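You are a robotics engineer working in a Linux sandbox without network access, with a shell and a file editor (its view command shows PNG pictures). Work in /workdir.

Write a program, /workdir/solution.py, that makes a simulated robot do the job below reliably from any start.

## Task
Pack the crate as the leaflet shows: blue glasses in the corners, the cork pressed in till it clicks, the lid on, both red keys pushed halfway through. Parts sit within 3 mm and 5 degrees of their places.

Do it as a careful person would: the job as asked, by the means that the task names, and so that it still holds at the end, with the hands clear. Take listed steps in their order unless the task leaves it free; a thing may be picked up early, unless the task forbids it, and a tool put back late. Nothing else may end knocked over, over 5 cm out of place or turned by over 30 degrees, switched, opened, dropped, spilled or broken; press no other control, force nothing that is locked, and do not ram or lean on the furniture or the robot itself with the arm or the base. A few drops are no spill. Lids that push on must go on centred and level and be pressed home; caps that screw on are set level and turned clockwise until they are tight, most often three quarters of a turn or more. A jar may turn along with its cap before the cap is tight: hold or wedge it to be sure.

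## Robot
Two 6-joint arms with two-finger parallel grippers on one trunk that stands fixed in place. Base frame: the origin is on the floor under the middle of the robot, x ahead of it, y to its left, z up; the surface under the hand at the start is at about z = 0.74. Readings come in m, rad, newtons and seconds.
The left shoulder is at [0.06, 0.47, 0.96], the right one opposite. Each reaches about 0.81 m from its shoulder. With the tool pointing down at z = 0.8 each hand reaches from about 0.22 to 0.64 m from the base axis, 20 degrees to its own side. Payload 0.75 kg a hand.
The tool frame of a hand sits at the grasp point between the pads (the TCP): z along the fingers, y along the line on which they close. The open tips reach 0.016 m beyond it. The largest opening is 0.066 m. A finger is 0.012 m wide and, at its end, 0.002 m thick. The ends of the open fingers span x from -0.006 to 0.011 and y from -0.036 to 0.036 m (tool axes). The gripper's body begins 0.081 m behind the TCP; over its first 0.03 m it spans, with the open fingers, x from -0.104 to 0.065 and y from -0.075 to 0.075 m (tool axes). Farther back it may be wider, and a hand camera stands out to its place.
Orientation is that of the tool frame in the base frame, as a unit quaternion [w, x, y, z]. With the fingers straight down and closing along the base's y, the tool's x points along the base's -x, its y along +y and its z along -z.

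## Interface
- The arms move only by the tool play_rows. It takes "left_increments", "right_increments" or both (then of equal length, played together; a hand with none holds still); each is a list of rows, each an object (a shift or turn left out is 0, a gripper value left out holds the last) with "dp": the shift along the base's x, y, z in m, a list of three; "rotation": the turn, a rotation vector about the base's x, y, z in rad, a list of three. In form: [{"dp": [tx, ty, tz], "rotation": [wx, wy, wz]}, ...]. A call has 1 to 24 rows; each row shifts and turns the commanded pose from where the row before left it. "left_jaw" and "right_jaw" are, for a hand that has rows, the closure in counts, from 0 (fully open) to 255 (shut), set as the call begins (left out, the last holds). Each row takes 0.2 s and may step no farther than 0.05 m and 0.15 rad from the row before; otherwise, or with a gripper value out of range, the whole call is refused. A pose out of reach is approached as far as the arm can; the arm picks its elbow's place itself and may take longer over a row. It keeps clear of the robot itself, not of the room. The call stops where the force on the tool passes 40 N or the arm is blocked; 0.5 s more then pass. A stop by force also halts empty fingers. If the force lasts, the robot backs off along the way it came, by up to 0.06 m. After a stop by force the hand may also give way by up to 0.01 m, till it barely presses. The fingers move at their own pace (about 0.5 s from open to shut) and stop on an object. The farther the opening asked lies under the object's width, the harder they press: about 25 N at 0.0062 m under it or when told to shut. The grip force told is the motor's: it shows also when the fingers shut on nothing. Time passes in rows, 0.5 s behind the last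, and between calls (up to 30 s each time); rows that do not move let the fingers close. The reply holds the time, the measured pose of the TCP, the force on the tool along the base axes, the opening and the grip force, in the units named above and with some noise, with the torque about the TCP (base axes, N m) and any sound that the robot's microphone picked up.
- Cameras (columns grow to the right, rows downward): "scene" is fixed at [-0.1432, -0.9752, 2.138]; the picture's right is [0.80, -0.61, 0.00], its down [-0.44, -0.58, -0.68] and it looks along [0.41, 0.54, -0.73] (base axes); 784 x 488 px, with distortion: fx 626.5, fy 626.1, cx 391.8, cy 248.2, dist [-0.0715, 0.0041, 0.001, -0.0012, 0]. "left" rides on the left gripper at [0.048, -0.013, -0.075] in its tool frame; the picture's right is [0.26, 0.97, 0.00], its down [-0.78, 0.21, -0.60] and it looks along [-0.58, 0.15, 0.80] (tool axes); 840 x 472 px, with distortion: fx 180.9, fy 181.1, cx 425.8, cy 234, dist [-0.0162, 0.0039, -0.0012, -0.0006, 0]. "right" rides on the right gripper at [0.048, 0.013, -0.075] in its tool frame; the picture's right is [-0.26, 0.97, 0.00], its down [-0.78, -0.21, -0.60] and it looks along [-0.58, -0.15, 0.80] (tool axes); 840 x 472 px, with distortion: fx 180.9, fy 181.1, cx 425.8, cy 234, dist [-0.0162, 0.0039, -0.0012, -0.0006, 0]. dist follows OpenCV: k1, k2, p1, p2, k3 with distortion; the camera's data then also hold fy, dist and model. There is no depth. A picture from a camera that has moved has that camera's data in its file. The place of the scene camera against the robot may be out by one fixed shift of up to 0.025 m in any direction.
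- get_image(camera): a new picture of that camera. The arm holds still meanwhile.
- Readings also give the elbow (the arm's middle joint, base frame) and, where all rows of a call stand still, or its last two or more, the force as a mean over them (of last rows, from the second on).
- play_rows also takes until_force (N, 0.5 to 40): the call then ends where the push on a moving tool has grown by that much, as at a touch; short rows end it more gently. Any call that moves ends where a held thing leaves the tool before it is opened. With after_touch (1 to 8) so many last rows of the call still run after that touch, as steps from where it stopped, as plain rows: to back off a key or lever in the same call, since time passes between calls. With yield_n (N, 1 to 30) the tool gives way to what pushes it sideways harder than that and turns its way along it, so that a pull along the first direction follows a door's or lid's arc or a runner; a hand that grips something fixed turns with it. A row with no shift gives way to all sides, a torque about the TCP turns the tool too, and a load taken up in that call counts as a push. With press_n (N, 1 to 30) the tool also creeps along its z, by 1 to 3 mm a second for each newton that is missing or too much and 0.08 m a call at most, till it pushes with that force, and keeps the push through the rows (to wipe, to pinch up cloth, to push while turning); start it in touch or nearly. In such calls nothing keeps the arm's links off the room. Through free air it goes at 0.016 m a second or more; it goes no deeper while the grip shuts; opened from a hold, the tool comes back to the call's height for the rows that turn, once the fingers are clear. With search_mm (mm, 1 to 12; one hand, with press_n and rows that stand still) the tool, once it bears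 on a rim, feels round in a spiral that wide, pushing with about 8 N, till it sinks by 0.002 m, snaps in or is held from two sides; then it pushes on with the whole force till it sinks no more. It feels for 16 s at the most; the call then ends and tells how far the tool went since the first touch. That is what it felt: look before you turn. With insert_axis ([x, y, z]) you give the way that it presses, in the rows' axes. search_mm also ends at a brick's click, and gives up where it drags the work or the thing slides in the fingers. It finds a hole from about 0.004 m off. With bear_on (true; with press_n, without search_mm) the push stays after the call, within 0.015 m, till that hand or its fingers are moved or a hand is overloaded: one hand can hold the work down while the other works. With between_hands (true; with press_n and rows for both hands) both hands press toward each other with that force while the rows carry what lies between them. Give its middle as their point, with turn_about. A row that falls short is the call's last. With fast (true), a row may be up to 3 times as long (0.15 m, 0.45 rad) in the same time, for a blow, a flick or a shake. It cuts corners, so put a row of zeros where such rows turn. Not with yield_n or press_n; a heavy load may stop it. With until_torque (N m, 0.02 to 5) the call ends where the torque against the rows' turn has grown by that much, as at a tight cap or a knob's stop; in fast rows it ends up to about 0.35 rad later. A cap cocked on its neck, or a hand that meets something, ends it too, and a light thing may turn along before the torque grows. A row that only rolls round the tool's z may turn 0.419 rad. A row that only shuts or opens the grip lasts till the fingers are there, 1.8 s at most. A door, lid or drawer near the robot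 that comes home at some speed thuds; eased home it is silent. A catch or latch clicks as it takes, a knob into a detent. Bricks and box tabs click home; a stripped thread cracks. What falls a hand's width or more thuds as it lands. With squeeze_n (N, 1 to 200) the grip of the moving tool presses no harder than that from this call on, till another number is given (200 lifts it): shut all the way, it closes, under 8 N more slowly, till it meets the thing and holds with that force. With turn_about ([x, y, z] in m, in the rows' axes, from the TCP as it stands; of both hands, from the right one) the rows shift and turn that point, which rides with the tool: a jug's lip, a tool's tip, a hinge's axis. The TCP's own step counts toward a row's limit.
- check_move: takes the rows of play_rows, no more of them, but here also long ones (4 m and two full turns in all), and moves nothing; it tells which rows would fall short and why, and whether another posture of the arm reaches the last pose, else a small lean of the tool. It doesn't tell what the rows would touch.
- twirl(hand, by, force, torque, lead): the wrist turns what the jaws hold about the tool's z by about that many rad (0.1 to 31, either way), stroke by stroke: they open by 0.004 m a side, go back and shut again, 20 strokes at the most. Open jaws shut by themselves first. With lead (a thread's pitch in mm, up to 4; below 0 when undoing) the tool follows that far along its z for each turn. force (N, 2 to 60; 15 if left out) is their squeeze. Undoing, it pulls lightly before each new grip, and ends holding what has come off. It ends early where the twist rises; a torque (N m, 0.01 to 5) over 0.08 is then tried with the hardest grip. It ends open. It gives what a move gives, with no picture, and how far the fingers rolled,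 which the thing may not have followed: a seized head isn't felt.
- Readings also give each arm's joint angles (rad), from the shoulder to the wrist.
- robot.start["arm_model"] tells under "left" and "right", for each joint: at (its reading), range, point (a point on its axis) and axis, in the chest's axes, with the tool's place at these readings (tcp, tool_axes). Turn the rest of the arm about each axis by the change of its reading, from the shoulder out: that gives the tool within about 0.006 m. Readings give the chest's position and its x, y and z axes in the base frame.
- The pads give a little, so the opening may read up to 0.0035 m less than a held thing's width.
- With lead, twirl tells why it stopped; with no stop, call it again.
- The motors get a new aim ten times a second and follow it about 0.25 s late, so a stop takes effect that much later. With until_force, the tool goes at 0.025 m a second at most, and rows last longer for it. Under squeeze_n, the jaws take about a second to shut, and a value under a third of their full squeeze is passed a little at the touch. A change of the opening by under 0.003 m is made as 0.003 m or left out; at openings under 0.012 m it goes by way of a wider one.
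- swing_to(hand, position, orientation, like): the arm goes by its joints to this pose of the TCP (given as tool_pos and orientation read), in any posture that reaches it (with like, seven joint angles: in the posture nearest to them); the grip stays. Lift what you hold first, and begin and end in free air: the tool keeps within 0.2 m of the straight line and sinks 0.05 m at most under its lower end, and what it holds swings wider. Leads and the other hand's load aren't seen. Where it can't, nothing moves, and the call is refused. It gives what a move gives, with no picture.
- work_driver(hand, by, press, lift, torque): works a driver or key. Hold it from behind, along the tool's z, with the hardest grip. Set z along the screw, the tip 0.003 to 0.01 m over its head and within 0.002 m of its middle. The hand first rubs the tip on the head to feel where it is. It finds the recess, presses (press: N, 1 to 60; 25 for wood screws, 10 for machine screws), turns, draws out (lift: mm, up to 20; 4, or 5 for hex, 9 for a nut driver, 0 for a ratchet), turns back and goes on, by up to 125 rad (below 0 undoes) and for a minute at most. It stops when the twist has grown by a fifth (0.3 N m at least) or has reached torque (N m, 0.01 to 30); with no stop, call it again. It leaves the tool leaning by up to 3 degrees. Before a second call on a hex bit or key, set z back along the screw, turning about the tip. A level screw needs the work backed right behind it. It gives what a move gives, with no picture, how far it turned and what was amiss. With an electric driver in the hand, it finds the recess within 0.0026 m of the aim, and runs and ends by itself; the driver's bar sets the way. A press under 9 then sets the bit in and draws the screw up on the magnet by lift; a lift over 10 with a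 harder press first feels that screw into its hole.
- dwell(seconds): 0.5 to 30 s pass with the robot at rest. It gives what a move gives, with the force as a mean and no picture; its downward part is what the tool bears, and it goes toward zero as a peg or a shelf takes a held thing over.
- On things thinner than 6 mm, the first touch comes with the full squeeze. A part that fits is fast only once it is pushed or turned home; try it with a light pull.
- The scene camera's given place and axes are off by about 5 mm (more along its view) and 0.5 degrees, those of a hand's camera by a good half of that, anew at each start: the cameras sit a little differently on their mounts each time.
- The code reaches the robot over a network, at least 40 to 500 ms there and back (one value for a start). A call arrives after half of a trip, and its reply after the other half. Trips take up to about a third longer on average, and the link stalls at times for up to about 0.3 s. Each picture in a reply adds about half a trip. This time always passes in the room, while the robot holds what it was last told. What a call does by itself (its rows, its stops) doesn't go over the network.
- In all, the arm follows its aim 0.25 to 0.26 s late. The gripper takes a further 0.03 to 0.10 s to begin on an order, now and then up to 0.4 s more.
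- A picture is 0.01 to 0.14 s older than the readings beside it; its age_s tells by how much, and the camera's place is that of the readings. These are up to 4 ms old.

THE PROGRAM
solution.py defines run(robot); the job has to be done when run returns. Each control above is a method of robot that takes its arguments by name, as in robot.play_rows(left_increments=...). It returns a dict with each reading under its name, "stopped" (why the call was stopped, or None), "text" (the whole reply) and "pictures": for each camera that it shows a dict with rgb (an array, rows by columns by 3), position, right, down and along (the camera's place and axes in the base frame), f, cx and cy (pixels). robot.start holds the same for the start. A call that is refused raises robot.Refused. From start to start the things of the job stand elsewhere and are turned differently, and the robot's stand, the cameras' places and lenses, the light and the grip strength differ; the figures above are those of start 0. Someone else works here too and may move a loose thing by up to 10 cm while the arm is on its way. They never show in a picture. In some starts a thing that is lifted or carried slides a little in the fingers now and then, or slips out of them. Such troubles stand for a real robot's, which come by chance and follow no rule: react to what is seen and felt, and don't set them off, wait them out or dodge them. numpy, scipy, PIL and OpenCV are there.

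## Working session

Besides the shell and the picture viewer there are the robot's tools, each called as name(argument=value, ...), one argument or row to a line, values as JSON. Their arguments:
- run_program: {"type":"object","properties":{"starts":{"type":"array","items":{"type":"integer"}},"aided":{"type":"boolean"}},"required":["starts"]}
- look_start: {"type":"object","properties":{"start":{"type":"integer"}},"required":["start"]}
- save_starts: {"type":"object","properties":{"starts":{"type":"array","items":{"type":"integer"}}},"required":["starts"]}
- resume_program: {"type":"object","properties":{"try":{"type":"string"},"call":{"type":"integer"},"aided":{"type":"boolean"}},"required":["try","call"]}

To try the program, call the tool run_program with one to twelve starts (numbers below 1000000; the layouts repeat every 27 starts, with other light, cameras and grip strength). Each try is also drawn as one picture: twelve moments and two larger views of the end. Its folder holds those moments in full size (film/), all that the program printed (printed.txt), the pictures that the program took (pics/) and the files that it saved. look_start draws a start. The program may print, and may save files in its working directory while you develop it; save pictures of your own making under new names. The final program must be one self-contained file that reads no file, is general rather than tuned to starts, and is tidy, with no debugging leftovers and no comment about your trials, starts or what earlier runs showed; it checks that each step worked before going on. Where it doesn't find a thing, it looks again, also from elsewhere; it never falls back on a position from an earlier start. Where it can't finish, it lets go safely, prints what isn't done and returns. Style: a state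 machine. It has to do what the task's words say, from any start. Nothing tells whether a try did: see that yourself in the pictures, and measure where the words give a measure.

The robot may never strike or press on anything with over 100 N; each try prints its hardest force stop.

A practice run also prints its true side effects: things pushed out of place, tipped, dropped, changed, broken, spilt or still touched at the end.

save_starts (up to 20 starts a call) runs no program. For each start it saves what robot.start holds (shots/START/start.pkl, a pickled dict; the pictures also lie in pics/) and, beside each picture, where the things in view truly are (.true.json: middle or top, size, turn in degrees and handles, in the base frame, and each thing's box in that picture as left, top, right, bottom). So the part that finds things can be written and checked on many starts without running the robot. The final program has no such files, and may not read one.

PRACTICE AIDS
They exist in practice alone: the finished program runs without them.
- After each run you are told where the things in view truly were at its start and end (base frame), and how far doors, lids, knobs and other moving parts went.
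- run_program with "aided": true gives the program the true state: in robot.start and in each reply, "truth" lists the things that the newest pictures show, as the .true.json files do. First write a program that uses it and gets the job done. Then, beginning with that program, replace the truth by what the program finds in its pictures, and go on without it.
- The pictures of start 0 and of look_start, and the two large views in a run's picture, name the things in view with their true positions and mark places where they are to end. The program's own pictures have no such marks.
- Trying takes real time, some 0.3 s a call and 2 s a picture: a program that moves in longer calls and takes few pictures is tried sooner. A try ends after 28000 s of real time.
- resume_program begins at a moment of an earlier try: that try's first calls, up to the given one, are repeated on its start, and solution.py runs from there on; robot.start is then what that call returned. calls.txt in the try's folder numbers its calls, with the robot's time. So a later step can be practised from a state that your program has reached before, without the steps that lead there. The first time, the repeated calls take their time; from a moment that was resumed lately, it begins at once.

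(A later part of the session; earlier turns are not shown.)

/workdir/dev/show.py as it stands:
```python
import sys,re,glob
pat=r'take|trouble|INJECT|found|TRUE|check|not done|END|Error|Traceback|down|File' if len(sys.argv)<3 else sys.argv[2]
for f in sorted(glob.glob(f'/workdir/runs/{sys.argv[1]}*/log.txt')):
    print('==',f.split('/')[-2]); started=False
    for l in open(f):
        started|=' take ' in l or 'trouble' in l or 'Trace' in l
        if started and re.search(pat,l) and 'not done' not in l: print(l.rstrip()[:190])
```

run_program(
  starts=[64,66,67,71,78,84,87,88,54,55,56],
  aided=true,
)

```text
start 64: the program ran to its end; ended at 1864 s after 1011 calls; force stops 0; side effects: none; picture: runs/019_start64/film.png
truly, at the start (base frame, m): plywood crate middle [0.516, -0.056, 0.798], turned -87.0 degrees; crate lid middle [0.762, -0.309, 0.757], turned -93.0 degrees; card divider middle [0.561, 0.202, 0.769], turned -89.0 degrees; card divider middle [0.595, 0.203, 0.769], turned -89.0 degrees; card divider middle [0.629, 0.204, 0.769], turned -89.0 degrees; card divider middle [0.663, 0.204, 0.769], turned -89.0 degrees; green flask middle [0.468, 0.29, 0.777], turned -169.0 degrees; red lid key middle [0.591, 0.073, 0.746], turned 151.0 degrees; red lid key middle [0.649, 0.361, 0.748], turned 12.0 degrees; blue cordial glass middle [0.588, -0.231, 0.779], turned 90.0 degrees; blue cordial glass middle [0.588, -0.297, 0.779], turned 90.0 degrees; blue cordial glass middle [0.588, -0.363, 0.779], turned 90.0 degrees; blue cordial glass middle [0.588, -0.429, 0.779], turned 90.0 degrees; orange cordial glass middle [0.522, -0.231, 0.779], turned 90.0 degrees; orange cordial glass middle [0.522, -0.297, 0.779], turned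 90.0 degrees; orange cordial glass middle [0.522, -0.363, 0.779], turned 90.0 degrees
truly, at the end (base frame, m): plywood crate middle [0.318, -0.003, 0.798], turned -90.0 degrees; crate lid middle [0.318, -0.003, 0.839], turned -90.0 degrees; card divider middle [0.318, -0.03, 0.769], turned 0.0 degrees; red lid key middle [0.318, -0.097, 0.838], turned -90.0 degrees; red lid key middle [0.319, 0.091, 0.838], turned 90.0 degrees; blue cordial glass middle [0.373, 0.052, 0.783], turned 164.0 degrees; blue cordial glass middle [0.263, 0.051, 0.783], turned -111.0 degrees; blue cordial glass middle [0.373, -0.057, 0.783], turned 179.0 degrees; teal t-shirt middle [0.553, 0.489, 0.772], its own corners (two of the hem, then the upper outer ends) [[0.474, 0.485, 0.741], [0.546, 0.493, 0.741], [0.602, 0.391, 0.741], [0.498, 0.566, 0.741]], the middle of its top edge [0.637, 0.466, 0.745], 20% lying open; striped cloth middle [0.527, -0.615, 0.761], its own corners [[0.633, -0.601, 0.753], [0.6, -0.693, 0.741], [0.522, -0.666, 0.788], [0.464, -0.519, 0.741]], 25% lying open; glass tray middle [0.555, -0.33, 0.746], turned -90.0 degrees; divider stand middle [0.533, 0.222, 0.751], turned -89.0 degrees

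start 66: the program ran to its end; ended at 2305 s after 1083 calls; force stops 0; side effects: none; picture: runs/019_start66/film.png
truly, at the start (base frame, m): plywood crate middle [0.464, 0.073, 0.798], turned -89.0 degrees; crate lid middle [0.729, -0.173, 0.757], turned -112.0 degrees; card divider middle [0.533, 0.369, 0.769], turned -95.0 degrees; card divider middle [0.567, 0.366, 0.769], turned -95.0 degrees; card divider middle [0.6, 0.364, 0.769], turned -95.0 degrees; card divider middle [0.634, 0.361, 0.769], turned -95.0 degrees; green flask middle [0.432, 0.485, 0.773], turned 68.0 degrees; red lid key middle [0.607, 0.088, 0.748], turned -53.0 degrees; red lid key middle [0.426, 0.324, 0.753], turned -150.0 degrees; blue cordial glass middle [0.542, -0.091, 0.779], turned 87.0 degrees; blue cordial glass middle [0.538, -0.157, 0.779], turned 87.0 degrees; blue cordial glass middle [0.535, -0.223, 0.779], turned 87.0 degrees; blue cordial glass middle [0.531, -0.289, 0.779], turned 87.0 degrees; orange cordial glass middle [0.476, -0.087, 0.779], turned 87.0 degrees; orange cordial glass middle [0.472, -0.153, 0.779], turned 87.0 degrees; orange cordial glass middle [0.469, -0.219, 0.779], turned 87.0 degrees
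truly, at the end (base frame, m): plywood crate middle [0.321, -0.003, 0.798], turned -91.0 degrees; crate lid middle [0.321, -0.002, 0.839], turned -91.0 degrees; card divider middle [0.321, -0.031, 0.769], turned -1.0 degrees; red lid key middle [0.32, -0.096, 0.838], turned -91.0 degrees; red lid key middle [0.323, 0.092, 0.838], turned 89.0 degrees; striped cloth middle [0.477, -0.465, 0.761], its own corners [[0.583, -0.451, 0.753], [0.55, -0.543, 0.741], [0.472, -0.516, 0.788], [0.414, -0.369, 0.741]], 25% lying open; divider stand middle [0.549, 0.368, 0.751], turned -94.0 degrees; teal t-shirt middle [0.503, 0.639, 0.772], its own corners (two of the hem, then the upper outer ends) [[0.424, 0.635, 0.741], [0.496, 0.643, 0.741], [0.552, 0.541, 0.741], [0.448, 0.716, 0.741]], the middle of its top edge [0.587, 0.616, 0.745], 20% lying open; glass tray middle [0.503, -0.188, 0.746], turned -93.0 degrees

start 67: the program ran to its end; ended at 1612 s after 936 calls; force stops 0; side effects: none; picture: runs/019_start67/film.png
truly, at the start (base frame, m): plywood crate middle [0.54, 0.0, 0.798], turned -90.0 degrees; crate lid middle [0.747, -0.293, 0.757], turned -91.0 degrees; card divider middle [0.571, 0.259, 0.769], turned -91.0 degrees; card divider middle [0.605, 0.259, 0.769], turned -91.0 degrees; card divider middle [0.639, 0.258, 0.769], turned -91.0 degrees; card divider middle [0.673, 0.257, 0.769], turned -91.0 degrees; green flask middle [0.486, 0.39, 0.773], turned 133.0 degrees; red lid key middle [0.663, 0.083, 0.748], turned 72.0 degrees; red lid key middle [0.378, 0.118, 0.748], turned 110.0 degrees; blue cordial glass middle [0.585, -0.174, 0.779], turned 90.0 degrees; blue cordial glass middle [0.586, -0.24, 0.779], turned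 90.0 degrees; blue cordial glass middle [0.586, -0.306, 0.779], turned 90.0 degrees; blue cordial glass middle [0.587, -0.372, 0.779], turned 90.0 degrees; orange cordial glass middle [0.519, -0.175, 0.779], turned 90.0 degrees; orange cordial glass middle [0.52, -0.241, 0.779], turned 90.0 degrees; orange cordial glass middle [0.52, -0.307, 0.779], turned 90.0 degrees
truly, at the end (base frame, m): plywood crate middle [0.314, -0.01, 0.798], turned -91.0 degrees; crate lid middle [0.314, -0.009, 0.839], turned -90.0 degrees; card divider middle [0.314, -0.037, 0.769], turned -1.0 degrees; red lid key middle [0.315, 0.084, 0.838], turned 90.0 degrees; red lid key middle [0.313, -0.104, 0.838], turned 89.0 degrees; blue cordial glass middle [0.369, -0.065, 0.783], turned -90.0 degrees; teal t-shirt middle [0.553, 0.54, 0.772], its own corners (two of the hem, then the upper outer ends) [[0.474, 0.535, 0.741], [0.546, 0.543, 0.741], [0.602, 0.441, 0.741], [0.498, 0.616, 0.741]], the middle of its top edge [0.637, 0.517, 0.745], 20% lying open; striped cloth middle [0.527, -0.565, 0.761], its own corners [[0.633, -0.551, 0.753], [0.6, -0.643, 0.741], [0.522, -0.616, 0.788], [0.464, -0.469, 0.741]], 25% lying open; glass tray middle [0.553, -0.274, 0.746], turned -90.0 degrees; divider stand middle [0.538, 0.268, 0.751], turned -91.0 degrees

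start 71: the program ran to its end; ended at 1015 s after 416 calls; force stops 0; side effects: none; picture: runs/019_start71/film.png
truly, at the start (base frame, m): plywood crate middle [0.463, 0.062, 0.798], turned -100.0 degrees; crate lid middle [0.728, -0.251, 0.757], turned -105.0 degrees; card divider middle [0.528, 0.31, 0.769], turned -90.0 degrees; card divider middle [0.562, 0.31, 0.769], turned -90.0 degrees; card divider middle [0.596, 0.31, 0.769], turned -90.0 degrees; card divider middle [0.63, 0.31, 0.769], turned -90.0 degrees; green flask middle [0.274, 0.323, 0.769], turned 144.0 degrees; red lid key middle [0.389, 0.255, 0.748], turned -172.0 degrees; red lid key middle [0.607, 0.175, 0.746], turned 151.0 degrees; blue cordial glass middle [0.543, -0.148, 0.779], turned 87.0 degrees; blue cordial glass middle [0.54, -0.214, 0.779], turned 87.0 degrees; blue cordial glass middle [0.537, -0.28, 0.779], turned 87.0 degrees; blue cordial glass middle [0.533, -0.346, 0.779], turned 87.0 degrees; orange cordial glass middle [0.477, -0.145, 0.779], turned 87.0 degrees; orange cordial glass middle [0.474, -0.211, 0.779], turned 87.0 degrees; orange cordial glass middle [0.471, -0.277, 0.779], turned 87.0 degrees
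truly, at the end (base frame, m): plywood crate middle [0.324, -0.001, 0.798], turned -90.0 degrees; crate lid middle [0.728, -0.251, 0.757], turned -105.0 degrees; card divider middle [0.352, -0.001, 0.769], turned -90.0 degrees; card divider middle [0.297, -0.001, 0.769], turned -90.0 degrees; card divider middle [0.324, -0.028, 0.769], turned 0.0 degrees; card divider middle [0.325, 0.027, 0.769], turned 0.0 degrees; green flask middle [0.324, -0.002, 0.777], turned -172.0 degrees; red lid key middle [0.389, 0.255, 0.748], turned -172.0 degrees; red lid key middle [0.607, 0.175, 0.746], turned 151.0 degrees; blue cordial glass middle [0.543, -0.148, 0.779], turned 87.0 degrees; blue cordial glass middle [0.54, -0.214, 0.779], turned 87.0 degrees; blue cordial glass middle [0.537, -0.28, 0.779], turned 87.0 degrees; blue cordial glass middle [0.533, -0.346, 0.779], turned 87.0 degrees; orange cordial glass middle [0.477, -0.145, 0.779], turned 87.0 degrees; orange cordial glass middle [0.474, -0.211, 0.779], turned 87.0 degrees; orange cordial glass middle [0.471, -0.277, 0.779], turned 87.0 degrees

start 78: the program ran to its end; ended at 1406 s after 806 calls; force stops 0; side effects: none; picture: runs/019_start78/film.png
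truly, at the start (base frame, m): plywood crate middle [0.552, 0.015, 0.798], turned -86.0 degrees; crate lid middle [0.762, -0.294, 0.757], turned -90.0 degrees; card divider middle [0.578, 0.26, 0.769], turned -90.0 degrees; card divider middle [0.612, 0.26, 0.769], turned -90.0 degrees; card divider middle [0.646, 0.26, 0.769], turned -90.0 degrees; card divider middle [0.68, 0.26, 0.769], turned -90.0 degrees; green flask middle [0.509, 0.385, 0.774], turned -167.0 degrees; red lid key middle [0.431, -0.011, 0.748], turned -98.0 degrees; red lid key middle [0.316, 0.117, 0.748], turned -149.0 degrees; blue cordial glass middle [0.594, -0.183, 0.779], turned 90.0 degrees; blue cordial glass middle [0.594, -0.249, 0.779], turned 90.0 degrees; blue cordial glass middle [0.595, -0.315, 0.779], turned 90.0 degrees; blue cordial glass middle [0.595, -0.381, 0.779], turned 90.0 degrees; orange cordial glass middle [0.528, -0.183, 0.779], turned 90.0 degrees; orange cordial glass middle [0.528, -0.249, 0.779], turned 90.0 degrees; orange cordial glass middle [0.529, -0.315, 0.779], turned 90.0 degrees
truly, at the end (base frame, m): plywood crate middle [0.315, -0.003, 0.798], turned -90.0 degrees; crate lid middle [0.316, -0.003, 0.839], turned -90.0 degrees; red lid key middle [0.315, 0.091, 0.838], turned -89.0 degrees; blue cordial glass middle [0.26, 0.053, 0.783], turned -108.0 degrees; teal t-shirt middle [0.553, 0.539, 0.772], its own corners (two of the hem, then the upper outer ends) [[0.474, 0.535, 0.741], [0.546, 0.543, 0.741], [0.602, 0.441, 0.741], [0.498, 0.616, 0.741]], the middle of its top edge [0.637, 0.516, 0.745], 20% lying open; striped cloth middle [0.527, -0.565, 0.761], its own corners [[0.633, -0.551, 0.753], [0.6, -0.643, 0.741], [0.522, -0.616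, 0.788], [0.464, -0.469, 0.741]], 25% lying open; glass tray middle [0.562, -0.282, 0.746], turned -90.0 degrees; divider stand middle [0.543, 0.263, 0.751], turned -90.0 degrees

start 84: the program ran to its end; ended at 1485 s after 841 calls; force stops 0; side effects: none; picture: runs/019_start84/film.png
truly, at the start (base frame, m): plywood crate middle [0.489, 0.025, 0.798], turned -89.0 degrees; crate lid middle [0.735, -0.201, 0.757], turned -111.0 degrees; card divider middle [0.518, 0.294, 0.769], turned -91.0 degrees; card divider middle [0.552, 0.293, 0.769], turned -91.0 degrees; card divider middle [0.586, 0.292, 0.769], turned -91.0 degrees; card divider middle [0.62, 0.291, 0.769], turned -91.0 degrees; green flask middle [0.449, 0.419, 0.774], turned -147.0 degrees; red lid key middle [0.487, 0.278, 0.756], turned -113.0 degrees; red lid key middle [0.637, 0.114, 0.748], turned 107.0 degrees; blue cordial glass middle [0.538, -0.141, 0.779], turned 91.0 degrees; blue cordial glass middle [0.539, -0.207, 0.779], turned 91.0 degrees; blue cordial glass middle [0.54, -0.273, 0.779], turned 91.0 degrees; blue cordial glass middle [0.541, -0.339, 0.779], turned 91.0 degrees; orange cordial glass middle [0.472, -0.142, 0.779], turned 91.0 degrees; orange cordial glass middle [0.473, -0.208, 0.779], turned 91.0 degrees; orange cordial glass middle [0.474, -0.274, 0.779], turned 91.0 degrees
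truly, at the end (base frame, m): plywood crate middle [0.315, -0.002, 0.798], turned -90.0 degrees; crate lid middle [0.315, -0.002, 0.839], turned -90.0 degrees; card divider middle [0.314, -0.03, 0.769], turned 0.0 degrees; red lid key middle [0.315, -0.097, 0.838], turned 90.0 degrees; red lid key middle [0.315, 0.092, 0.838], turned -91.0 degrees; striped cloth middle [0.477, -0.515, 0.761], its own corners [[0.583, -0.501, 0.753], [0.55, -0.593, 0.741], [0.472, -0.566, 0.788], [0.414, -0.419, 0.741]], 25% lying open; teal t-shirt middle [0.503, 0.589, 0.772], its own corners (two of the hem, then the upper outer ends) [[0.424, 0.585, 0.741], [0.496, 0.593, 0.741], [0.552, 0.491, 0.741], [0.448, 0.666, 0.741]], the middle of its top edge [0.587, 0.566, 0.745], 20% lying open; divider stand middle [0.526, 0.293, 0.751], turned -91.0 degrees; glass tray middle [0.507, -0.24, 0.746], turned -89.0 degrees

start 87: the program ran to its end; ended at 1636 s after 902 calls; force stops 0; side effects: none; picture: runs/019_start87/film.png
truly, at the start (base frame, m): plywood crate middle [0.559, 0.023, 0.798], turned -89.0 degrees; crate lid middle [0.762, -0.274, 0.757], turned -90.0 degrees; card divider middle [0.578, 0.26, 0.769], turned -90.0 degrees; card divider middle [0.612, 0.26, 0.769], turned -90.0 degrees; card divider middle [0.646, 0.26, 0.769], turned -90.0 degrees; card divider middle [0.68, 0.26, 0.769], turned -90.0 degrees; green flask middle [0.393, 0.306, 0.769], turned 68.0 degrees; red lid key middle [0.386, 0.128, 0.748], turned 34.0 degrees; red lid key middle [0.369, 0.231, 0.748], turned 152.0 degrees; blue cordial glass middle [0.588, -0.181, 0.779], turned 90.0 degrees; blue cordial glass middle [0.588, -0.247, 0.779], turned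 90.0 degrees; blue cordial glass middle [0.588, -0.313, 0.779], turned 90.0 degrees; blue cordial glass middle [0.588, -0.379, 0.779], turned 90.0 degrees; orange cordial glass middle [0.522, -0.181, 0.779], turned 90.0 degrees; orange cordial glass middle [0.522, -0.247, 0.779], turned 90.0 degrees; orange cordial glass middle [0.522, -0.313, 0.779], turned 90.0 degrees
truly, at the end (base frame, m): plywood crate middle [0.31, 0.001, 0.798], turned -90.0 degrees; crate lid middle [0.309, 0.002, 0.839], turned -90.0 degrees; red lid key middle [0.31, -0.092, 0.838], turned 92.0 degrees; red lid key middle [0.31, 0.095, 0.838], turned 91.0 degrees; teal t-shirt middle [0.553, 0.54, 0.772], its own corners (two of the hem, then the upper outer ends) [[0.474, 0.535, 0.741], [0.546, 0.543, 0.741], [0.602, 0.441, 0.741], [0.498, 0.616, 0.741]], the middle of its top edge [0.637, 0.517, 0.745], 20% lying open; striped cloth middle [0.527, -0.565, 0.761], its own corners [[0.633, -0.551, 0.753], [0.6, -0.643, 0.741], [0.522, -0.616, 0.788], [0.464, -0.469, 0.741]], 25% lying open; divider stand middle [0.534, 0.302, 0.751], turned -90.0 degrees; glass tray middle [0.555, -0.28, 0.746], turned -90.0 degrees

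start 88: the program ran to its end; ended at 1975 s after 998 calls; force stops 0; side effects: cordial key is still touched; picture: runs/019_start88/film.png
truly, at the start (base frame, m): plywood crate middle [0.507, -0.028, 0.798], turned -95.0 degrees; crate lid middle [0.703, -0.342, 0.757], turned -86.0 degrees; card divider middle [0.528, 0.21, 0.769], turned -90.0 degrees; card divider middle [0.562, 0.21, 0.769], turned -90.0 degrees; card divider middle [0.596, 0.21, 0.769], turned -90.0 degrees; card divider middle [0.63, 0.21, 0.769], turned -90.0 degrees; green flask middle [0.52, 0.338, 0.773], turned -83.0 degrees; red lid key middle [0.327, 0.081, 0.748], turned 123.0 degrees; red lid key middle [0.691, 0.355, 0.748], turned -1.0 degrees; blue cordial glass middle [0.531, -0.222, 0.779], turned 94.0 degrees; blue cordial glass middle [0.535, -0.288, 0.779], turned 94.0 degrees; blue cordial glass middle [0.54, -0.354, 0.779], turned 94.0 degrees; blue cordial glass middle [0.544, -0.419, 0.779], turned 94.0 degrees; orange cordial glass middle [0.465, -0.226, 0.779], turned 94.0 degrees; orange cordial glass middle [0.47, -0.292, 0.779], turned 94.0 degrees; orange cordial glass middle [0.474, -0.358, 0.779], turned 94.0 degrees
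truly, at the end (base frame, m): plywood crate middle [0.313, 0.0, 0.798], turned -91.0 degrees; crate lid middle [0.313, 0.001, 0.839], turned -91.0 degrees; card divider middle [0.313, -0.027, 0.769], turned 0.0 degrees; red lid key middle [0.33, 0.176, 0.77], turned 123.0 degrees; red lid key middle [0.691, 0.355, 0.748], turned -1.0 degrees; blue cordial glass middle [0.259, 0.056, 0.783], turned -102.0 degrees; divider stand middle [0.538, 0.21, 0.751], turned -90.0 degrees; striped cloth middle [0.477, -0.615, 0.761], its own corners [[0.583, -0.601, 0.753], [0.55, -0.693, 0.741], [0.472, -0.666, 0.788], [0.414, -0.519, 0.741]], 25% lying open; glass tray middle [0.505, -0.323, 0.746], turned -86.0 degrees; teal t-shirt middle [0.503, 0.489, 0.772], its own corners (two of the hem, then the upper outer ends) [[0.424, 0.485, 0.741], [0.496, 0.493, 0.741], [0.552, 0.391, 0.741], [0.448, 0.566, 0.741]], the middle of its top edge [0.587, 0.466, 0.745], 20% lying open

start 54: the program ran to its end; ended at 1376 s after 814 calls; force stops 0; side effects: none; picture: runs/019_start54/film.png
truly, at the start (base frame, m): plywood crate middle [0.461, 0.06, 0.798], turned -91.0 degrees; crate lid middle [0.728, -0.242, 0.757], turned -106.0 degrees; card divider middle [0.526, 0.318, 0.769], turned -92.0 degrees; card divider middle [0.56, 0.317, 0.769], turned -92.0 degrees; card divider middle [0.594, 0.316, 0.769], turned -92.0 degrees; card divider middle [0.628, 0.315, 0.769], turned -92.0 degrees; green flask middle [0.446, 0.394, 0.777], turned 161.0 degrees; red lid key middle [0.481, 0.267, 0.756], turned -78.0 degrees; red lid key middle [0.609, 0.089, 0.748], turned 15.0 degrees; blue cordial glass middle [0.548, -0.149, 0.779], turned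 79.0 degrees; blue cordial glass middle [0.536, -0.214, 0.779], turned 79.0 degrees; blue cordial glass middle [0.524, -0.279, 0.779], turned 79.0 degrees; blue cordial glass middle [0.512, -0.344, 0.779], turned 79.0 degrees; orange cordial glass middle [0.483, -0.137, 0.779], turned 79.0 degrees; orange cordial glass middle [0.471, -0.202, 0.779], turned 79.0 degrees; orange cordial glass middle [0.459, -0.267, 0.779], turned 79.0 degrees
truly, at the end (base frame, m): plywood crate middle [0.325, -0.01, 0.798], turned -92.0 degrees; crate lid middle [0.325, -0.011, 0.839], turned -92.0 degrees; card divider middle [0.325, -0.038, 0.769], turned -2.0 degrees; red lid key middle [0.328, 0.084, 0.838], turned -92.0 degrees; red lid key middle [0.322, -0.105, 0.838], turned -92.0 degrees; striped cloth middle [0.477, -0.515, 0.761], its own corners [[0.583, -0.501, 0.753], [0.55, -0.593, 0.741], [0.472, -0.566, 0.788], [0.414, -0.419, 0.741]], 25% lying open; teal t-shirt middle [0.503, 0.589, 0.772], its own corners (two of the hem, then the upper outer ends) [[0.424, 0.585, 0.741], [0.496, 0.593, 0.741], [0.552, 0.491, 0.741], [0.448, 0.666, 0.741]], the middle of its top edge [0.587, 0.566, 0.745], 20% lying open; divider stand middle [0.533, 0.318, 0.751], turned -92.0 degrees; glass tray middle [0.498, -0.241, 0.746], turned -100.0 degrees

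start 55: the program ran to its end; ended at 1274 s after 776 calls; force stops 0; side effects: none; picture: runs/019_start55/film.png
truly, at the start (base frame, m): plywood crate middle [0.471, 0.06, 0.798], turned -79.0 degrees; crate lid middle [0.709, -0.223, 0.757], turned -80.0 degrees; card divider middle [0.528, 0.31, 0.769], turned -90.0 degrees; card divider middle [0.562, 0.31, 0.769], turned -90.0 degrees; card divider middle [0.596, 0.31, 0.769], turned -90.0 degrees; card divider middle [0.63, 0.31, 0.769], turned -90.0 degrees; green flask middle [0.421, 0.405, 0.774], turned 63.0 degrees; red lid key middle [0.304, 0.257, 0.748], turned 118.0 degrees; red lid key middle [0.384, 0.208, 0.748], turned 166.0 degrees; blue cordial glass middle [0.529, -0.118, 0.779], turned 93.0 degrees; blue cordial glass middle [0.532, -0.184, 0.779], turned 93.0 degrees; blue cordial glass middle [0.536, -0.25, 0.779], turned 93.0 degrees; blue cordial glass middle [0.539, -0.316, 0.779], turned 93.0 degrees; orange cordial glass middle [0.463, -0.121, 0.779], turned 93.0 degrees; orange cordial glass middle [0.466, -0.187, 0.779], turned 93.0 degrees; orange cordial glass middle [0.47, -0.253, 0.779], turned 93.0 degrees
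truly, at the end (base frame, m): plywood crate middle [0.316, 0.014, 0.798], turned -89.0 degrees; crate lid middle [0.315, 0.013, 0.839], turned -90.0 degrees; red lid key middle [0.315, 0.108, 0.838], turned 90.0 degrees; red lid key middle [0.317, -0.081, 0.838], turned 90.0 degrees; striped cloth middle [0.477, -0.515, 0.761], its own corners [[0.583, -0.501, 0.753], [0.55, -0.593, 0.741], [0.472, -0.566, 0.788], [0.414, -0.419, 0.741]], 25% lying open; teal t-shirt middle [0.503, 0.589, 0.772], its own corners (two of the hem, then the upper outer ends) [[0.424, 0.585, 0.741], [0.496, 0.593, 0.741], [0.552, 0.491, 0.741], [0.448, 0.666, 0.741]], the middle of its top edge [0.587, 0.566, 0.745], 20% lying open; divider stand middle [0.535, 0.31, 0.751], turned -90.0 degrees; glass tray middle [0.501, -0.218, 0.746], turned -87.0 degrees

start 56: the program ran to its end; ended at 1329 s after 800 calls; force stops 0; side effects: none; picture: runs/019_start56/film.png
truly, at the start (base frame, m): plywood crate middle [0.484, 0.027, 0.798], turned -95.0 degrees; crate lid middle [0.699, -0.234, 0.757], turned -95.0 degrees; card divider middle [0.527, 0.301, 0.769], turned -97.0 degrees; card divider middle [0.561, 0.297, 0.769], turned -97.0 degrees; card divider middle [0.594, 0.292, 0.769], turned -97.0 degrees; card divider middle [0.628, 0.288, 0.769], turned -97.0 degrees; green flask middle [0.461, 0.414, 0.777], turned 101.0 degrees; red lid key middle [0.291, 0.195, 0.748], turned -38.0 degrees; red lid key middle [0.481, 0.241, 0.756], turned -97.0 degrees; blue cordial glass middle [0.537, -0.142, 0.779], turned 89.0 degrees; blue cordial glass middle [0.535, -0.208, 0.779], turned 89.0 degrees; blue cordial glass middle [0.534, -0.274, 0.779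], turned 89.0 degrees; blue cordial glass middle [0.532, -0.34, 0.779], turned 89.0 degrees; orange cordial glass middle [0.471, -0.141, 0.779], turned 89.0 degrees; orange cordial glass middle [0.469, -0.207, 0.779], turned 89.0 degrees; orange cordial glass middle [0.468, -0.273, 0.779], turned 89.0 degrees
truly, at the end (base frame, m): plywood crate middle [0.312, 0.004, 0.798], turned -89.0 degrees; crate lid middle [0.312, 0.005, 0.839], turned -90.0 degrees; red lid key middle [0.312, 0.098, 0.838], turned 90.0 degrees; red lid key middle [0.314, -0.089, 0.838], turned 91.0 degrees; striped cloth middle [0.477, -0.515, 0.761], its own corners [[0.583, -0.501, 0.753], [0.55, -0.593, 0.741], [0.472, -0.566, 0.788], [0.414, -0.419, 0.741]], 25% lying open; teal t-shirt middle [0.503, 0.589, 0.772], its own corners (two of the hem, then the upper outer ends) [[0.424, 0.585, 0.741], [0.496, 0.593, 0.741], [0.552, 0.491, 0.741], [0.448, 0.666, 0.741]], the middle of its top edge [0.587, 0.566, 0.745], 20% lying open; divider stand middle [0.535, 0.299, 0.751], turned -97.0 degrees; glass tray middle [0.502, -0.24, 0.746], turned -91.0 degrees
```

```bash
cd /workdir && python dev/show.py 019 'trouble|END|Error|Traceback|File' | cut -c1-150; grep -c "not done" runs/019*/log.txt
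```

```text
== 019_start54
 589 151 1001 trouble: the left arm was stopped: stopped in row 5 (left hand): the held thing left the tool; the commanded pose is now the measured on
 683 173 1173 trouble: the right arm was stopped: stopped in row 5 (right hand): the held thing left the tool; the commanded pose is now the measured 
 814 213 1376 END cpu 103.648203913 MB 318
== 019_start55
 776 194 1274 END cpu 93.455455436 MB 318
== 019_start56
 800 201 1329 END cpu 102.033456505 MB 316
== 019_start64
 868 214 1546 trouble: no key is in sight
 891 222 1592 trouble: no key is in sight
 911 230 1640 trouble: no key is in sight
 931 238 1688 trouble: no key is in sight
 952 246 1736 trouble: no key is in sight
1011 267 1864 END cpu 193.609999261 MB 320
== 019_start66
 287  82  626 trouble: no cork is in sight
 311  90  681 trouble: no cork is in sight
 331  98  745 trouble: no cork is in sight
 351 106  810 trouble: no cork is in sight
 372 114  875 trouble: no cork is in sight
 393 122  940 trouble: no cork is in sight
 659 186 1477 trouble: the right arm was stopped: stopped in row 5 (right hand): the held thing left the tool; the commanded pose is now the measured 
 960 262 2076 trouble: the crate is not where it was
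1083 306 2305 END cpu 232.171228941 MB 317
== 019_start67
  50  19  128 trouble: the left arm was stopped: stopped in row 7 (left hand): the held thing left the tool; the commanded pose is now the measured on
 317  84  598 trouble: the flask is not where it was
 635 150 1100 trouble: the orange glass is not where it was
 717 167 1241 trouble: the left arm was stopped: stopped in row 11 (left hand): the held thing left the tool; the commanded pose is now the measured o
 936 226 1612 END cpu 117.51182455 MB 319
== 019_start71
 281  76  525 trouble: the left arm was stopped: stopped in row 14 (left hand): the held thing left the tool; the commanded pose is now the measured o
 293  80  552 trouble: the cork is out of reach
 313  88  622 trouble: the cork is out of reach
 333  96  693 trouble: the cork is out of reach
 354 104  765 trouble: the cork is out of reach
 375 112  837 trouble: the cork is out of reach
 395 120  908 trouble: the cork is out of reach
 415 128  980 trouble: the cork is out of reach
 416 128 1015 END cpu 363.099650606 MB 320
== 019_start78
 307  77  590 trouble: the flask is not where it was
 806 206 1406 END cpu 95.024445668 MB 320
== 019_start84
 418 109  758 trouble: the blue glass is not where it was
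 841 216 1485 END cpu 101.761373731 MB 320
== 019_start87
 784 177 1440 trouble: the right arm was stopped: stopped in row 6 (right hand): the arm was blocked; the commanded pose is now the measured one
 785 177 1442 trouble: the right arm was stopped: stopped in row 9 (right hand): the arm was blocked; the commanded pose is now the measured one
 902 213 1636 END cpu 104.149713867 MB 311
== 019_start88
  44  19  122 trouble: the key is not where it was
 334  90  649 trouble: the fingers have slid down the cork
 367 102  734 trouble: no cork is in sight
 387 110  793 trouble: no cork is in sight
 421 120  881 trouble: the fingers missed the cork
 471 136  985 trouble: the cork does not show in the fingers
 542 151 1115 trouble: the fingers have slid down the cork
 972 257 1922 trouble: there is no free way for the left hand
 998 263 1975 trouble: the left arm cannot go straight there
 998 263 1975 trouble: the left arm cannot go straight there
 998 263 1975 trouble: the left arm cannot go straight there
 998 263 1975 trouble: the left arm cannot go straight there
 998 263 1975 trouble: the left arm cannot go straight there
 998 263 1975 trouble: the left arm cannot go straight there
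 998 263 1975 trouble: the left arm cannot go straight there
 998 263 1975 trouble: the left arm cannot go straight there
 998 263 1975 trouble: the left arm cannot go straight there
 998 263 1975 trouble: the left arm cannot go straight there
 998 263 1975 END cpu 289.995365052 MB 326
runs/019_start54/log.txt:0
runs/019_start55/log.txt:0
runs/019_start56/log.txt:0
runs/019_start64/log.txt:0
runs/019_start66/log.txt:0
runs/019_start67/log.txt:0
runs/019_start71/log.txt:12
runs/019_start78/log.txt:0
runs/019_start84/log.txt:0
runs/019_start87/log.txt:0
runs/019_start88/log.txt:2
```

```bash
cd /workdir && f=runs/019_start88/log.txt; awk '$1>=38 && $1<=70' $f | cut -c1-170 | head -40; echo ...; awk '$1>=290 && $1<=560' $f | grep -v "refind\|compare" | cut -c1-170 | head -90
```

```text
  39  17   88 sight 0.79 [-0.2 0.1 -0.1] [0.1 0.1 -0.0]
  39  17   88 refind rack [74.7 74.7 74.7 40.1 39.6] [539.7 212.4 740.0]
  39  17   88 leaflet 0.77 [676.1 54.9 744.7]
  39  17   88 found lid 0.69 0.95 [706.0 -339.0 756.5] 0
  39  17   88 found blue glass 0.55 0.85 [537.7 -284.7 779.3] 0
  39  17   88 found blue glass 0.54 0.93 [533.2 -218.9 780.0] 0
  39  17   88 found blue glass 0.53 0.78 [542.7 -350.7 778.7] 1
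  39  17   88 found blue glass 0.5 0.91 [547.9 -416.5 778.6] 1
  39  17   88 found orange glass 0.57 0.89 [468.0 -224.1 778.3] 0
  39  17   88 found orange glass 0.43 0.97 [472.8 -290.4 777.7] 1
  39  17   88 found flask 0.57 0.89 [519.9 340.8 775.3] 13
  39  17   88 found key 0.75 0.99 [690.2 358.2 748.7] 1
  39  17   88 found key 0.68 0.99 [327.4 82.4 747.4] 3
  39  17   88 take key left 2.5 [327.4 82.4 747.4] lean 4 stretch 0.48 to [330.0 200.0 748.0]
  42  18  119   track key 0.82 0.66 tint 1.0 44 [1.0 -1.0 0.5] [-3.2 2.7 -0.9]
  44  19  122   track key 0.34 0.28 tint 0.5 121 [0.2 -0.4 0.6] [-2.3 0.4 0.1]
  44  19  122 trouble: the key is not where it was
  57  23  150   track crate 0.68 tint 0.91 1087 [-0.0 0.3 0.5] [0.2 -0.1 0.2]
  57  23  150   track rack 0.7 tint 0.99 976 [0.9 -0.5 0.2] [-0.3 -1.0 -0.2]
  57  23  150   track key 0.04 0.04 tint 0.0 157 [9.3 1.7 0.5] [-0.9 -2.2 0.4]
  57  23  150 found orange glass 0.56 0.9 [472.2 -346.3 782.9] 0
  57  23  150 found key 0.71 0.99 [333.1 174.9 747.5] 3
  57  23  150 found cork 0.68 0.92 [418.1 278.4 747.5] 1
  57  23  150 take crate right 0.5 [508.5 -25.2 798.3] lean 10 stretch 0.551 to [315.0 0.0 740.0]
  60  24  164   track crate 0.71 tint 0.69 361 [-0.1 0.1 -1.0] [-0.2 -0.3 -0.2]
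  62  25  167   track crate 0.67 tint 0.7 700 [-0.2 -0.4 0.4] [-0.2 0.2 -0.1]
  68  25  175   shut [-1.1 -0.0 -1.8 0.8 -0.1 -0.1] opening 8.7 [-1.1 -1.2 5.2]
...
 293  82  573   seated [-0.3 -0.1 0.6 0.3 -0.1 0.0] [-0.1 -0.1 0.9] 23.5
 297  84  576   check0 flask True [1.4 0.7 -0.7 -0.1 0.8 -0.0]
 297  84  576   check flask True [1.5 0.7 -0.7 -0.0 0.2 0.0]
 297  84  576   TRUE green flask [2.0 1.0 37.0] yaw 52.0 tilt 0 crate [1.6 1.7 0.7]
 297  84  576 take cork left 1.3 [418.1 278.4 747.5] lean 1 stretch 0.409 to [315.6 1.7 796.7]
 305  85  596   track cork 0.65 0.58 tint 0.9 40 [-4.2 -0.8 0.6] [-0.5 0.0 -0.0]
 307  86  599   track cork 0.56 0.49 tint 0.93 83 [0.7 -0.2 0.3] [0.0 -0.4 0.0]
 311  86  605   shut [-1.2 -0.0 0.6 0.3 -0.4 -0.2] opening 24.4 [1.2 0.0 1.0]
 315  86  620   watcher True [404.1 -184.7 888.6] [-0.2 0.6 -0.8]
 323  90  627   brink [0.0 -0.2 0.8 -0.3 0.2 0.2] [-1.3 0.9 -0.1]
 329  90  634   probe [0.4 0.3 2.6 -0.4 0.3 0.2] [-0.5 1.4 10.2]
 330  90  638   pressed 9 [0.1 -0.3 3.1 -0.7 0.2 0.0] [-2.0 3.4 9.1] 
 331  90  642   pressed 14 [0.3 0.9 1.2 -0.6 0.4 0.1] [0.2 1.5 11.1] 
 332  90  645   pressed 20 [-1.7 6.0 -8.1 0.6 1.0 -0.1] [-1.1 3.9 -0.7] 
 334  90  649 trouble: the fingers have slid down the cork
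 349  94  681   track crate 0.73 tint 0.95 2505 [-0.7 0.2 -0.2] [-0.2 0.1 0.1]
 349  94  681   track key 0.72 0.59 tint 0.96 55 [0.5 -0.5 -0.1] [6.3 1.5 1.1]
 367 102  734   track crate 0.74 tint 0.96 2520 [-0.3 0.0 0.1] [0.2 0.1 0.0]
 367 102  734   track rack 0.77 tint 0.97 1439 [-0.5 -0.5 1.0] [0.0 0.0 0.1]
 367 102  734   track lid 0.72 tint 0.99 465 [-0.7 1.3 0.8] [-0.2 0.0 -0.1]
 367 102  734   track blue glass 0.57 0.42 tint 0.92 337 [-0.6 1.0 -0.4] [-0.2 0.3 -0.0]
 367 102  734   track blue glass 0.51 0.39 tint 0.97 341 [-0.8 1.5 -0.4] [0.5 0.1 0.0]
 367 102  734   track blue glass 0.63 0.42 tint 0.9 257 [-1.4 2.7 -0.4] [1.4 1.3 0.0]
 367 102  734   track blue glass 0.65 0.37 tint 0.86 225 [-1.6 0.1 -0.1] [-0.7 1.5 -0.0]
 367 102  734   track orange glass 0.54 0.47 tint 0.97 442 [-1.1 1.4 1.6] [-0.4 -0.9 0.0]
 367 102  734   track orange glass 0.45 0.43 tint 0.97 321 [0.0 -0.3 -0.6] [-0.5 -0.4 0.0]
 367 102  734   track key 0.74 0.6 tint 0.99 112 [-2.1 0.8 0.1] [-0.3 -0.3 -0.1]
 367 102  734   track orange glass 0.47 0.42 tint 0.96 282 [5.2 -7.6 -3.0] [0.1 -0.2 -0.0]
 367 102  734   track key 0.72 0.62 tint 0.98 106 [-0.1 2.4 -2.0] [-5.1 -1.3 -1.3]
 367 102  734 trouble: no cork is in sight
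 387 110  793   track crate 0.71 tint 0.99 1564 [-0.1 -0.3 0.0] [-0.4 -0.2 -0.1]
 387 110  793   track rack 0.79 tint 0.97 1269 [-0.0 -0.4 0.1] [0.0 0.2 0.0]
 387 110  793   track lid 0.75 tint 1.0 479 [0.3 0.0 -0.3] [-0.1 0.1 0.0]
 387 110  793   track blue glass 0.54 0.36 tint 0.9 341 [0.9 -0.9 0.1] [-0.2 -0.3 0.0]
 387 110  793   track blue glass 0.56 0.41 tint 0.96 378 [0.2 -0.2 0.1] [-0.4 -0.0 0.0]
 387 110  793   track blue glass 0.58 0.38 tint 0.91 251 [1.2 -1.7 0.3] [-0.7 -0.6 -0.0]
 387 110  793   track blue glass 0.63 0.42 tint 0.9 220 [0.3 -1.7 -0.0] [-0.8 0.2 -0.0]
 387 110  793   track orange glass 0.54 0.44 tint 0.96 313 [-0.0 -0.3 -1.1] [0.0 0.7 -0.0]
 387 110  793   track orange glass 0.48 0.43 tint 0.97 226 [-0.4 0.1 0.4] [-0.2 -0.2 0.0]
 387 110  793   track key 0.76 0.64 tint 0.99 109 [-0.1 -0.1 -0.2] [1.0 0.4 0.2]
 387 110  793   track orange glass 0.45 0.38 tint 0.96 211 [-0.6 -2.6 -2.6] [-0.6 -0.2 -0.0]
 387 110  793   track key 0.74 0.65 tint 0.99 68 [0.3 -0.2 -0.1] [1.0 -0.1 0.2]
 387 110  793   track orange glass 0.49 0.44 tint 0.85 160 [0.8 -4.7 -1.7] [-1.0 -0.1 -0.0]
 387 110  793 trouble: no cork is in sight
 407 118  850   track crate 0.74 tint 0.91 1415 [0.2 0.5 0.1] [0.4 0.0 -0.1]
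 407 118  850   track rack 0.79 tint 0.97 1395 [0.3 0.4 -0.1] [0.0 -0.3 0.0]
 407 118  850   track lid 0.68 tint 1.0 399 [0.7 -0.4 -1.4] [0.2 -0.4 -0.0]
 407 118  850   track blue glass 0.52 0.39 tint 0.95 327 [-0.7 0.5 -0.3] [0.1 0.2 -0.0]
 407 118  850   track blue glass 0.56 0.46 tint 0.97 384 [0.0 0.5 -0.8] [0.2 -0.1 0.0]
 407 118  850   track blue glass 0.64 0.44 tint 0.82 201 [0.3 -0.8 -0.7] [-1.3 -0.6 -0.0]
 407 118  850   track blue glass 0.67 0.48 tint 0.8 126 [-0.3 0.5 -1.0] [-0.0 -0.0 0.0]
 407 118  850   track orange glass 0.49 0.45 tint 0.98 260 [-0.5 0.1 -0.5] [0.1 -0.5 0.0]
 407 118  850   track orange glass 0.51 0.5 tint 0.95 232 [-1.1 2.3 2.0] [0.6 -0.9 0.0]
 407 118  850   track key 0.73 0.73 tint 0.95 85 [-0.1 0.1 0.4] [0.0 -0.6 -1.4]
 407 118  850   track orange glass 0.42 0.49 tint 0.96 185 [0.9 2.9 72.7] [0.0 179.8 -2.0]
 407 118  850   track key 0.73 0.62 tint 0.99 66 [0.3 0.4 -0.1] [0.1 -0.4 -0.4]
 407 118  850   track orange glass 0.47 0.5 tint 0.91 127 [-0.8 2.1 70.8] [0.0 179.7 -2.5]
 407 118  850 found cork 0.59 0.97 [314.6 4.8 813.1] 1
 407 118  850 take cork left 0.9 [314.6 4.8 813.1] lean 1 stretch 0.535 to [313.9 2.5 796.7]
 411 119  867   track cork 0.72 tint 0.86 41 [-1.5 -3.6 -2.8] [1.7 0.2 0.0]
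 413 120  869   track cork 0.65 tint 0.85 83 [-0.2 0.2 -1.2] [1.0 0.4 0.0]
 420 120  879   shut [0.7 0.8 0.3 0.5 0.3 0.1] opening 19.1 [0.8 -0.9 0.3]
 421 120  881 trouble: the fingers missed the cork
 436 124  911   track crate 0.75 tint 0.97 2432 [0.0 -0.2 -0.0] [0.1 0.0 0.2]
 436 124  911   track orange glass 0.51 0.49 tint 0.95 140 [1.7 -1.5 -0.9] [-0.4 0.3 -0.0]
 436 124  911   track key 0.72 0.63 tint 0.94 43 [-0.5 -0.4 0.0] [-0.0 0.2 0.0]
 436 124  911   track cork 0.47 tint 0.86 158 [1.5 1.2 -3.3] [5.6 -0.5 -0.0]
 455 132  951   track crate 0.75 tint 0.97 2485 [-0.1 -0.1 -0.1] [-0.1 0.0 -0.1]
 455 132  951   track rack 0.77 tint 0.97 1341 [0.5 -0.4 -0.8] [-0.2 0.0 0.0]
 455 132  951   track lid 0.79 tint 0.99 427 [-1.0 0.2 1.4] [-0.2 0.4 0.0]
 455 132  951   track blue glass 0.55 0.42 tint 0.88 301 [0.9 -0.7 0.4] [-0.1 -0.4 0.0]
 455 132  951   track blue glass 0.56 0.43 tint 1.0 440 [0.2 -1.2 0.6] [-0.3 -0.0 -0.0]
 455 132  951   track blue glass 0.61 0.42 tint 0.87 262 [0.8 -0.7 0.3] [0.0 -0.5 0.0]
 455 132  951   track blue glass 0.57 0.43 tint 0.89 294 [0.3 -0.2 1.1] [0.3 -0.2 0.0]
 455 132  951   track orange glass 0.54 0.43 tint 0.96 416 [-0.8 1.0 1.8] [0.5 0.4 -0.0]
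 455 132  951   track orange glass 0.5 0.45 tint 0.98 343 [1.3 0.5 0.1] [0.9 1.2 0.0]
 455 132  951   track key 0.76 0.67 tint 0.98 103 [0.3 -0.4 -0.8] [1.2 0.7 1.3]
 455 132  951   track orange glass 0.49 0.52 tint 0.96 302 [-0.8 -2.1 -70.5] [179.6 0.3 2.9]
 455 132  951   track key 0.74 0.55 tint 0.97 114 [0.1 0.1 0.2] [0.8 -0.5 0.1]
 455 132  951   track orange glass 0.41 0.54 tint 0.88 304 [1.1 -2.1 -71.2] [179.7 0.6 1.7]
 455 132  951   track cork 0.44 tint 0.84 139 [0.5 0.0 -3.3] [-0.3 -1.8 -0.0]
 455 132  951 take cork right 0.9 [314.6 0.9 802.4] lean 7 stretch 0.515 to [313.9 2.2 796.6]
 458 133  964   track cork 0.6 tint 0.77 42 [-1.3 1.1 1.2] [1.1 2.2 0.0]
 460 134  966   track cork 0.56 tint 0.8 85 [-0.4 -0.1 0.6] [-0.6 0.5 0.0]
 464 134  972   shut [0.1 0.4 -0.1 0.9 0.0 -0.1] opening 25.5 [-0.4 -2.1 1.1]
 469 134  985   watcher True [400.8 191.4 887.6] [-0.2 -0.6 -0.8]
 471 136  985 trouble: the cork does not show in the fingers
 477 138 1000   track crate 0.77 tint 0.95 1151 [0.6 0.2 -0.3] [-0.2 -0.0 -0.1]
 485 142 1016   track crate 0.77 tint 0.87 1963 [-0.2 0.1 0.2] [0.2 -0.2 0.1]
 485 142 1016   track rack 0.78 tint 0.97 1177 [-0.7 0.7 1.0] [-0.0 -0.1 -0.0]
```

View /workdir/runs/019_start88/film.png

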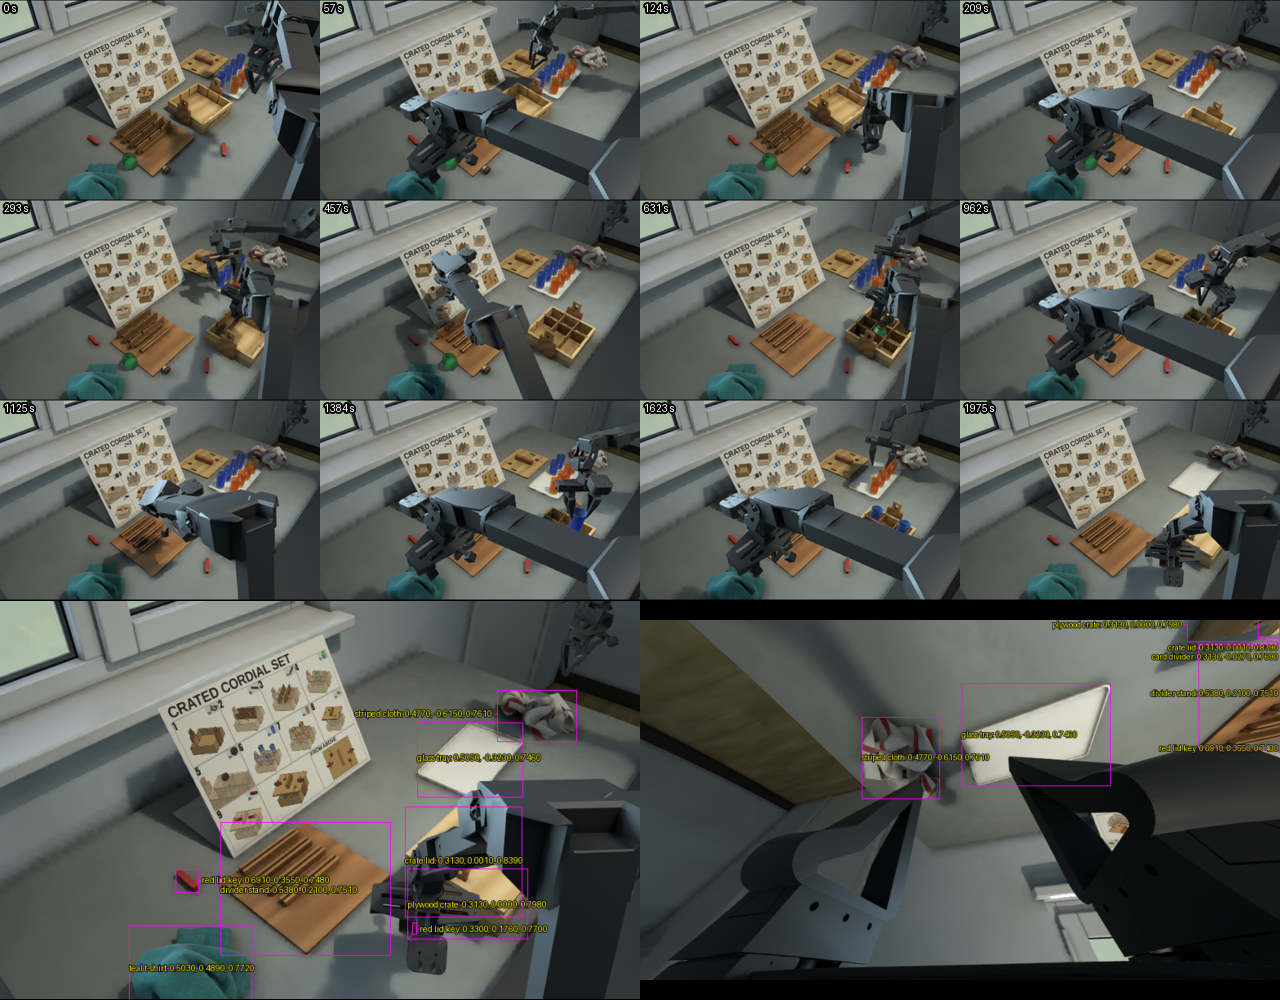

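```bash
cd /workdir/dev && cat pics.py; cat rp.py; ls ../runs/019_start88/pics | sed -n 165,185p
```

```text
"""python pics.py run cols crop(x0,y0,x1,y1) scale n...  (n = picture count as in the log)"""
from lib import *
import sys
def picpath(d,n): return [p for p in sorted(glob.glob(d+'/pics/*.png'),key=lambda p:int(os.path.basename(p).split('_')[0])) if not os.path.basename(p).startswith('000')][n-1]
if __name__=='__main__':
    d=glob.glob('/workdir/runs/'+sys.argv[1])[-1]; c=eval(sys.argv[3]); ns=list(map(int,sys.argv[5:]))
    grid('a',[zoom(loadview(picpath(d,n)).colour.clip(0,1)*255,*c,float(sys.argv[4]),.75,0) for n in ns],int(sys.argv[2]),[str(n) for n in ns])
"""replay: job,robot=resume('013_start5',283,'check')"""
from lib import *
import lib; lib.note=lambda *w:print(*w) if os.environ.get('V') else 0
from pics import picpath
_src=open('/workdir/dev/x3.py').read(); exec(_src[_src.index('def _save'):_src.index('def run(')],globals())
class Replay:
    class Refused(Exception): pass
    def __init__(s,d,n):
        s.d=d; s.L=readspy(d); s.first=int(open(d+'/log.txt').read(4)) if 0 else 0; s.n=n; s.truth=None
        s.off=len(open(d+'/calls.txt').read().strip().split('\n'))-(len(s.L)-1)
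        s.start={**s.L[0][2],'pictures':{h:s.pic(f'{d}/pics/000_{h}') for h in HANDS if os.path.exists(f'{d}/pics/000_{h}.png')}}
    def pic(s,p):
        d=json.load(open(p+'.json')); d['rgb']=cv2.imread(p+'.png')[:,:,::-1].copy(); return d
    def __getattr__(s,name):
        if name.startswith('_'): raise AttributeError(name)
        def call(**k):
            s.n+=1; i=s.n-s.off
            if i>=len(s.L): raise StopIteration('end of record')
            nm,kk,r=s.L[i]
            if nm!=name: raise StopIteration(f'diverged at {s.n}: {name} vs {nm}')
            if name=='get_image':
                s.pics=sum(x[0]=='get_image' for x in s.L[:i+1]); r={**r,'pictures':{k['camera']:s.pic(picpath(s.d,s.pics)[:-4])}}; s.truth=r.get('truth')
            return r
        return call
def resume(run,n,state):
    d='/workdir/runs/'+run; robot=Replay(d,n); job,st=_load(f'{d}/ck/{n}_{state}.pkl',robot); globals()['note']=(lambda *w:print(robot.n,*w)) if os.environ.get('V') else (lambda *w:0); return job,robot
def cks(run,state): return sorted(int(os.path.basename(p).split('_')[0]) for p in glob.glob(f'/workdir/runs/{run}/ck/*_{state}.pkl'))
252_right.json
252_right.png
260_left.json
260_left.png
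262_left.json
262_left.png
276_left.json
276_left.png
277_right.json
277_right.png
279_left.json
279_left.png
280_right.json
280_right.png
289_left.json
289_left.png
290_right.json
290_right.png
295_left.json
295_left.png
296_right.json
```

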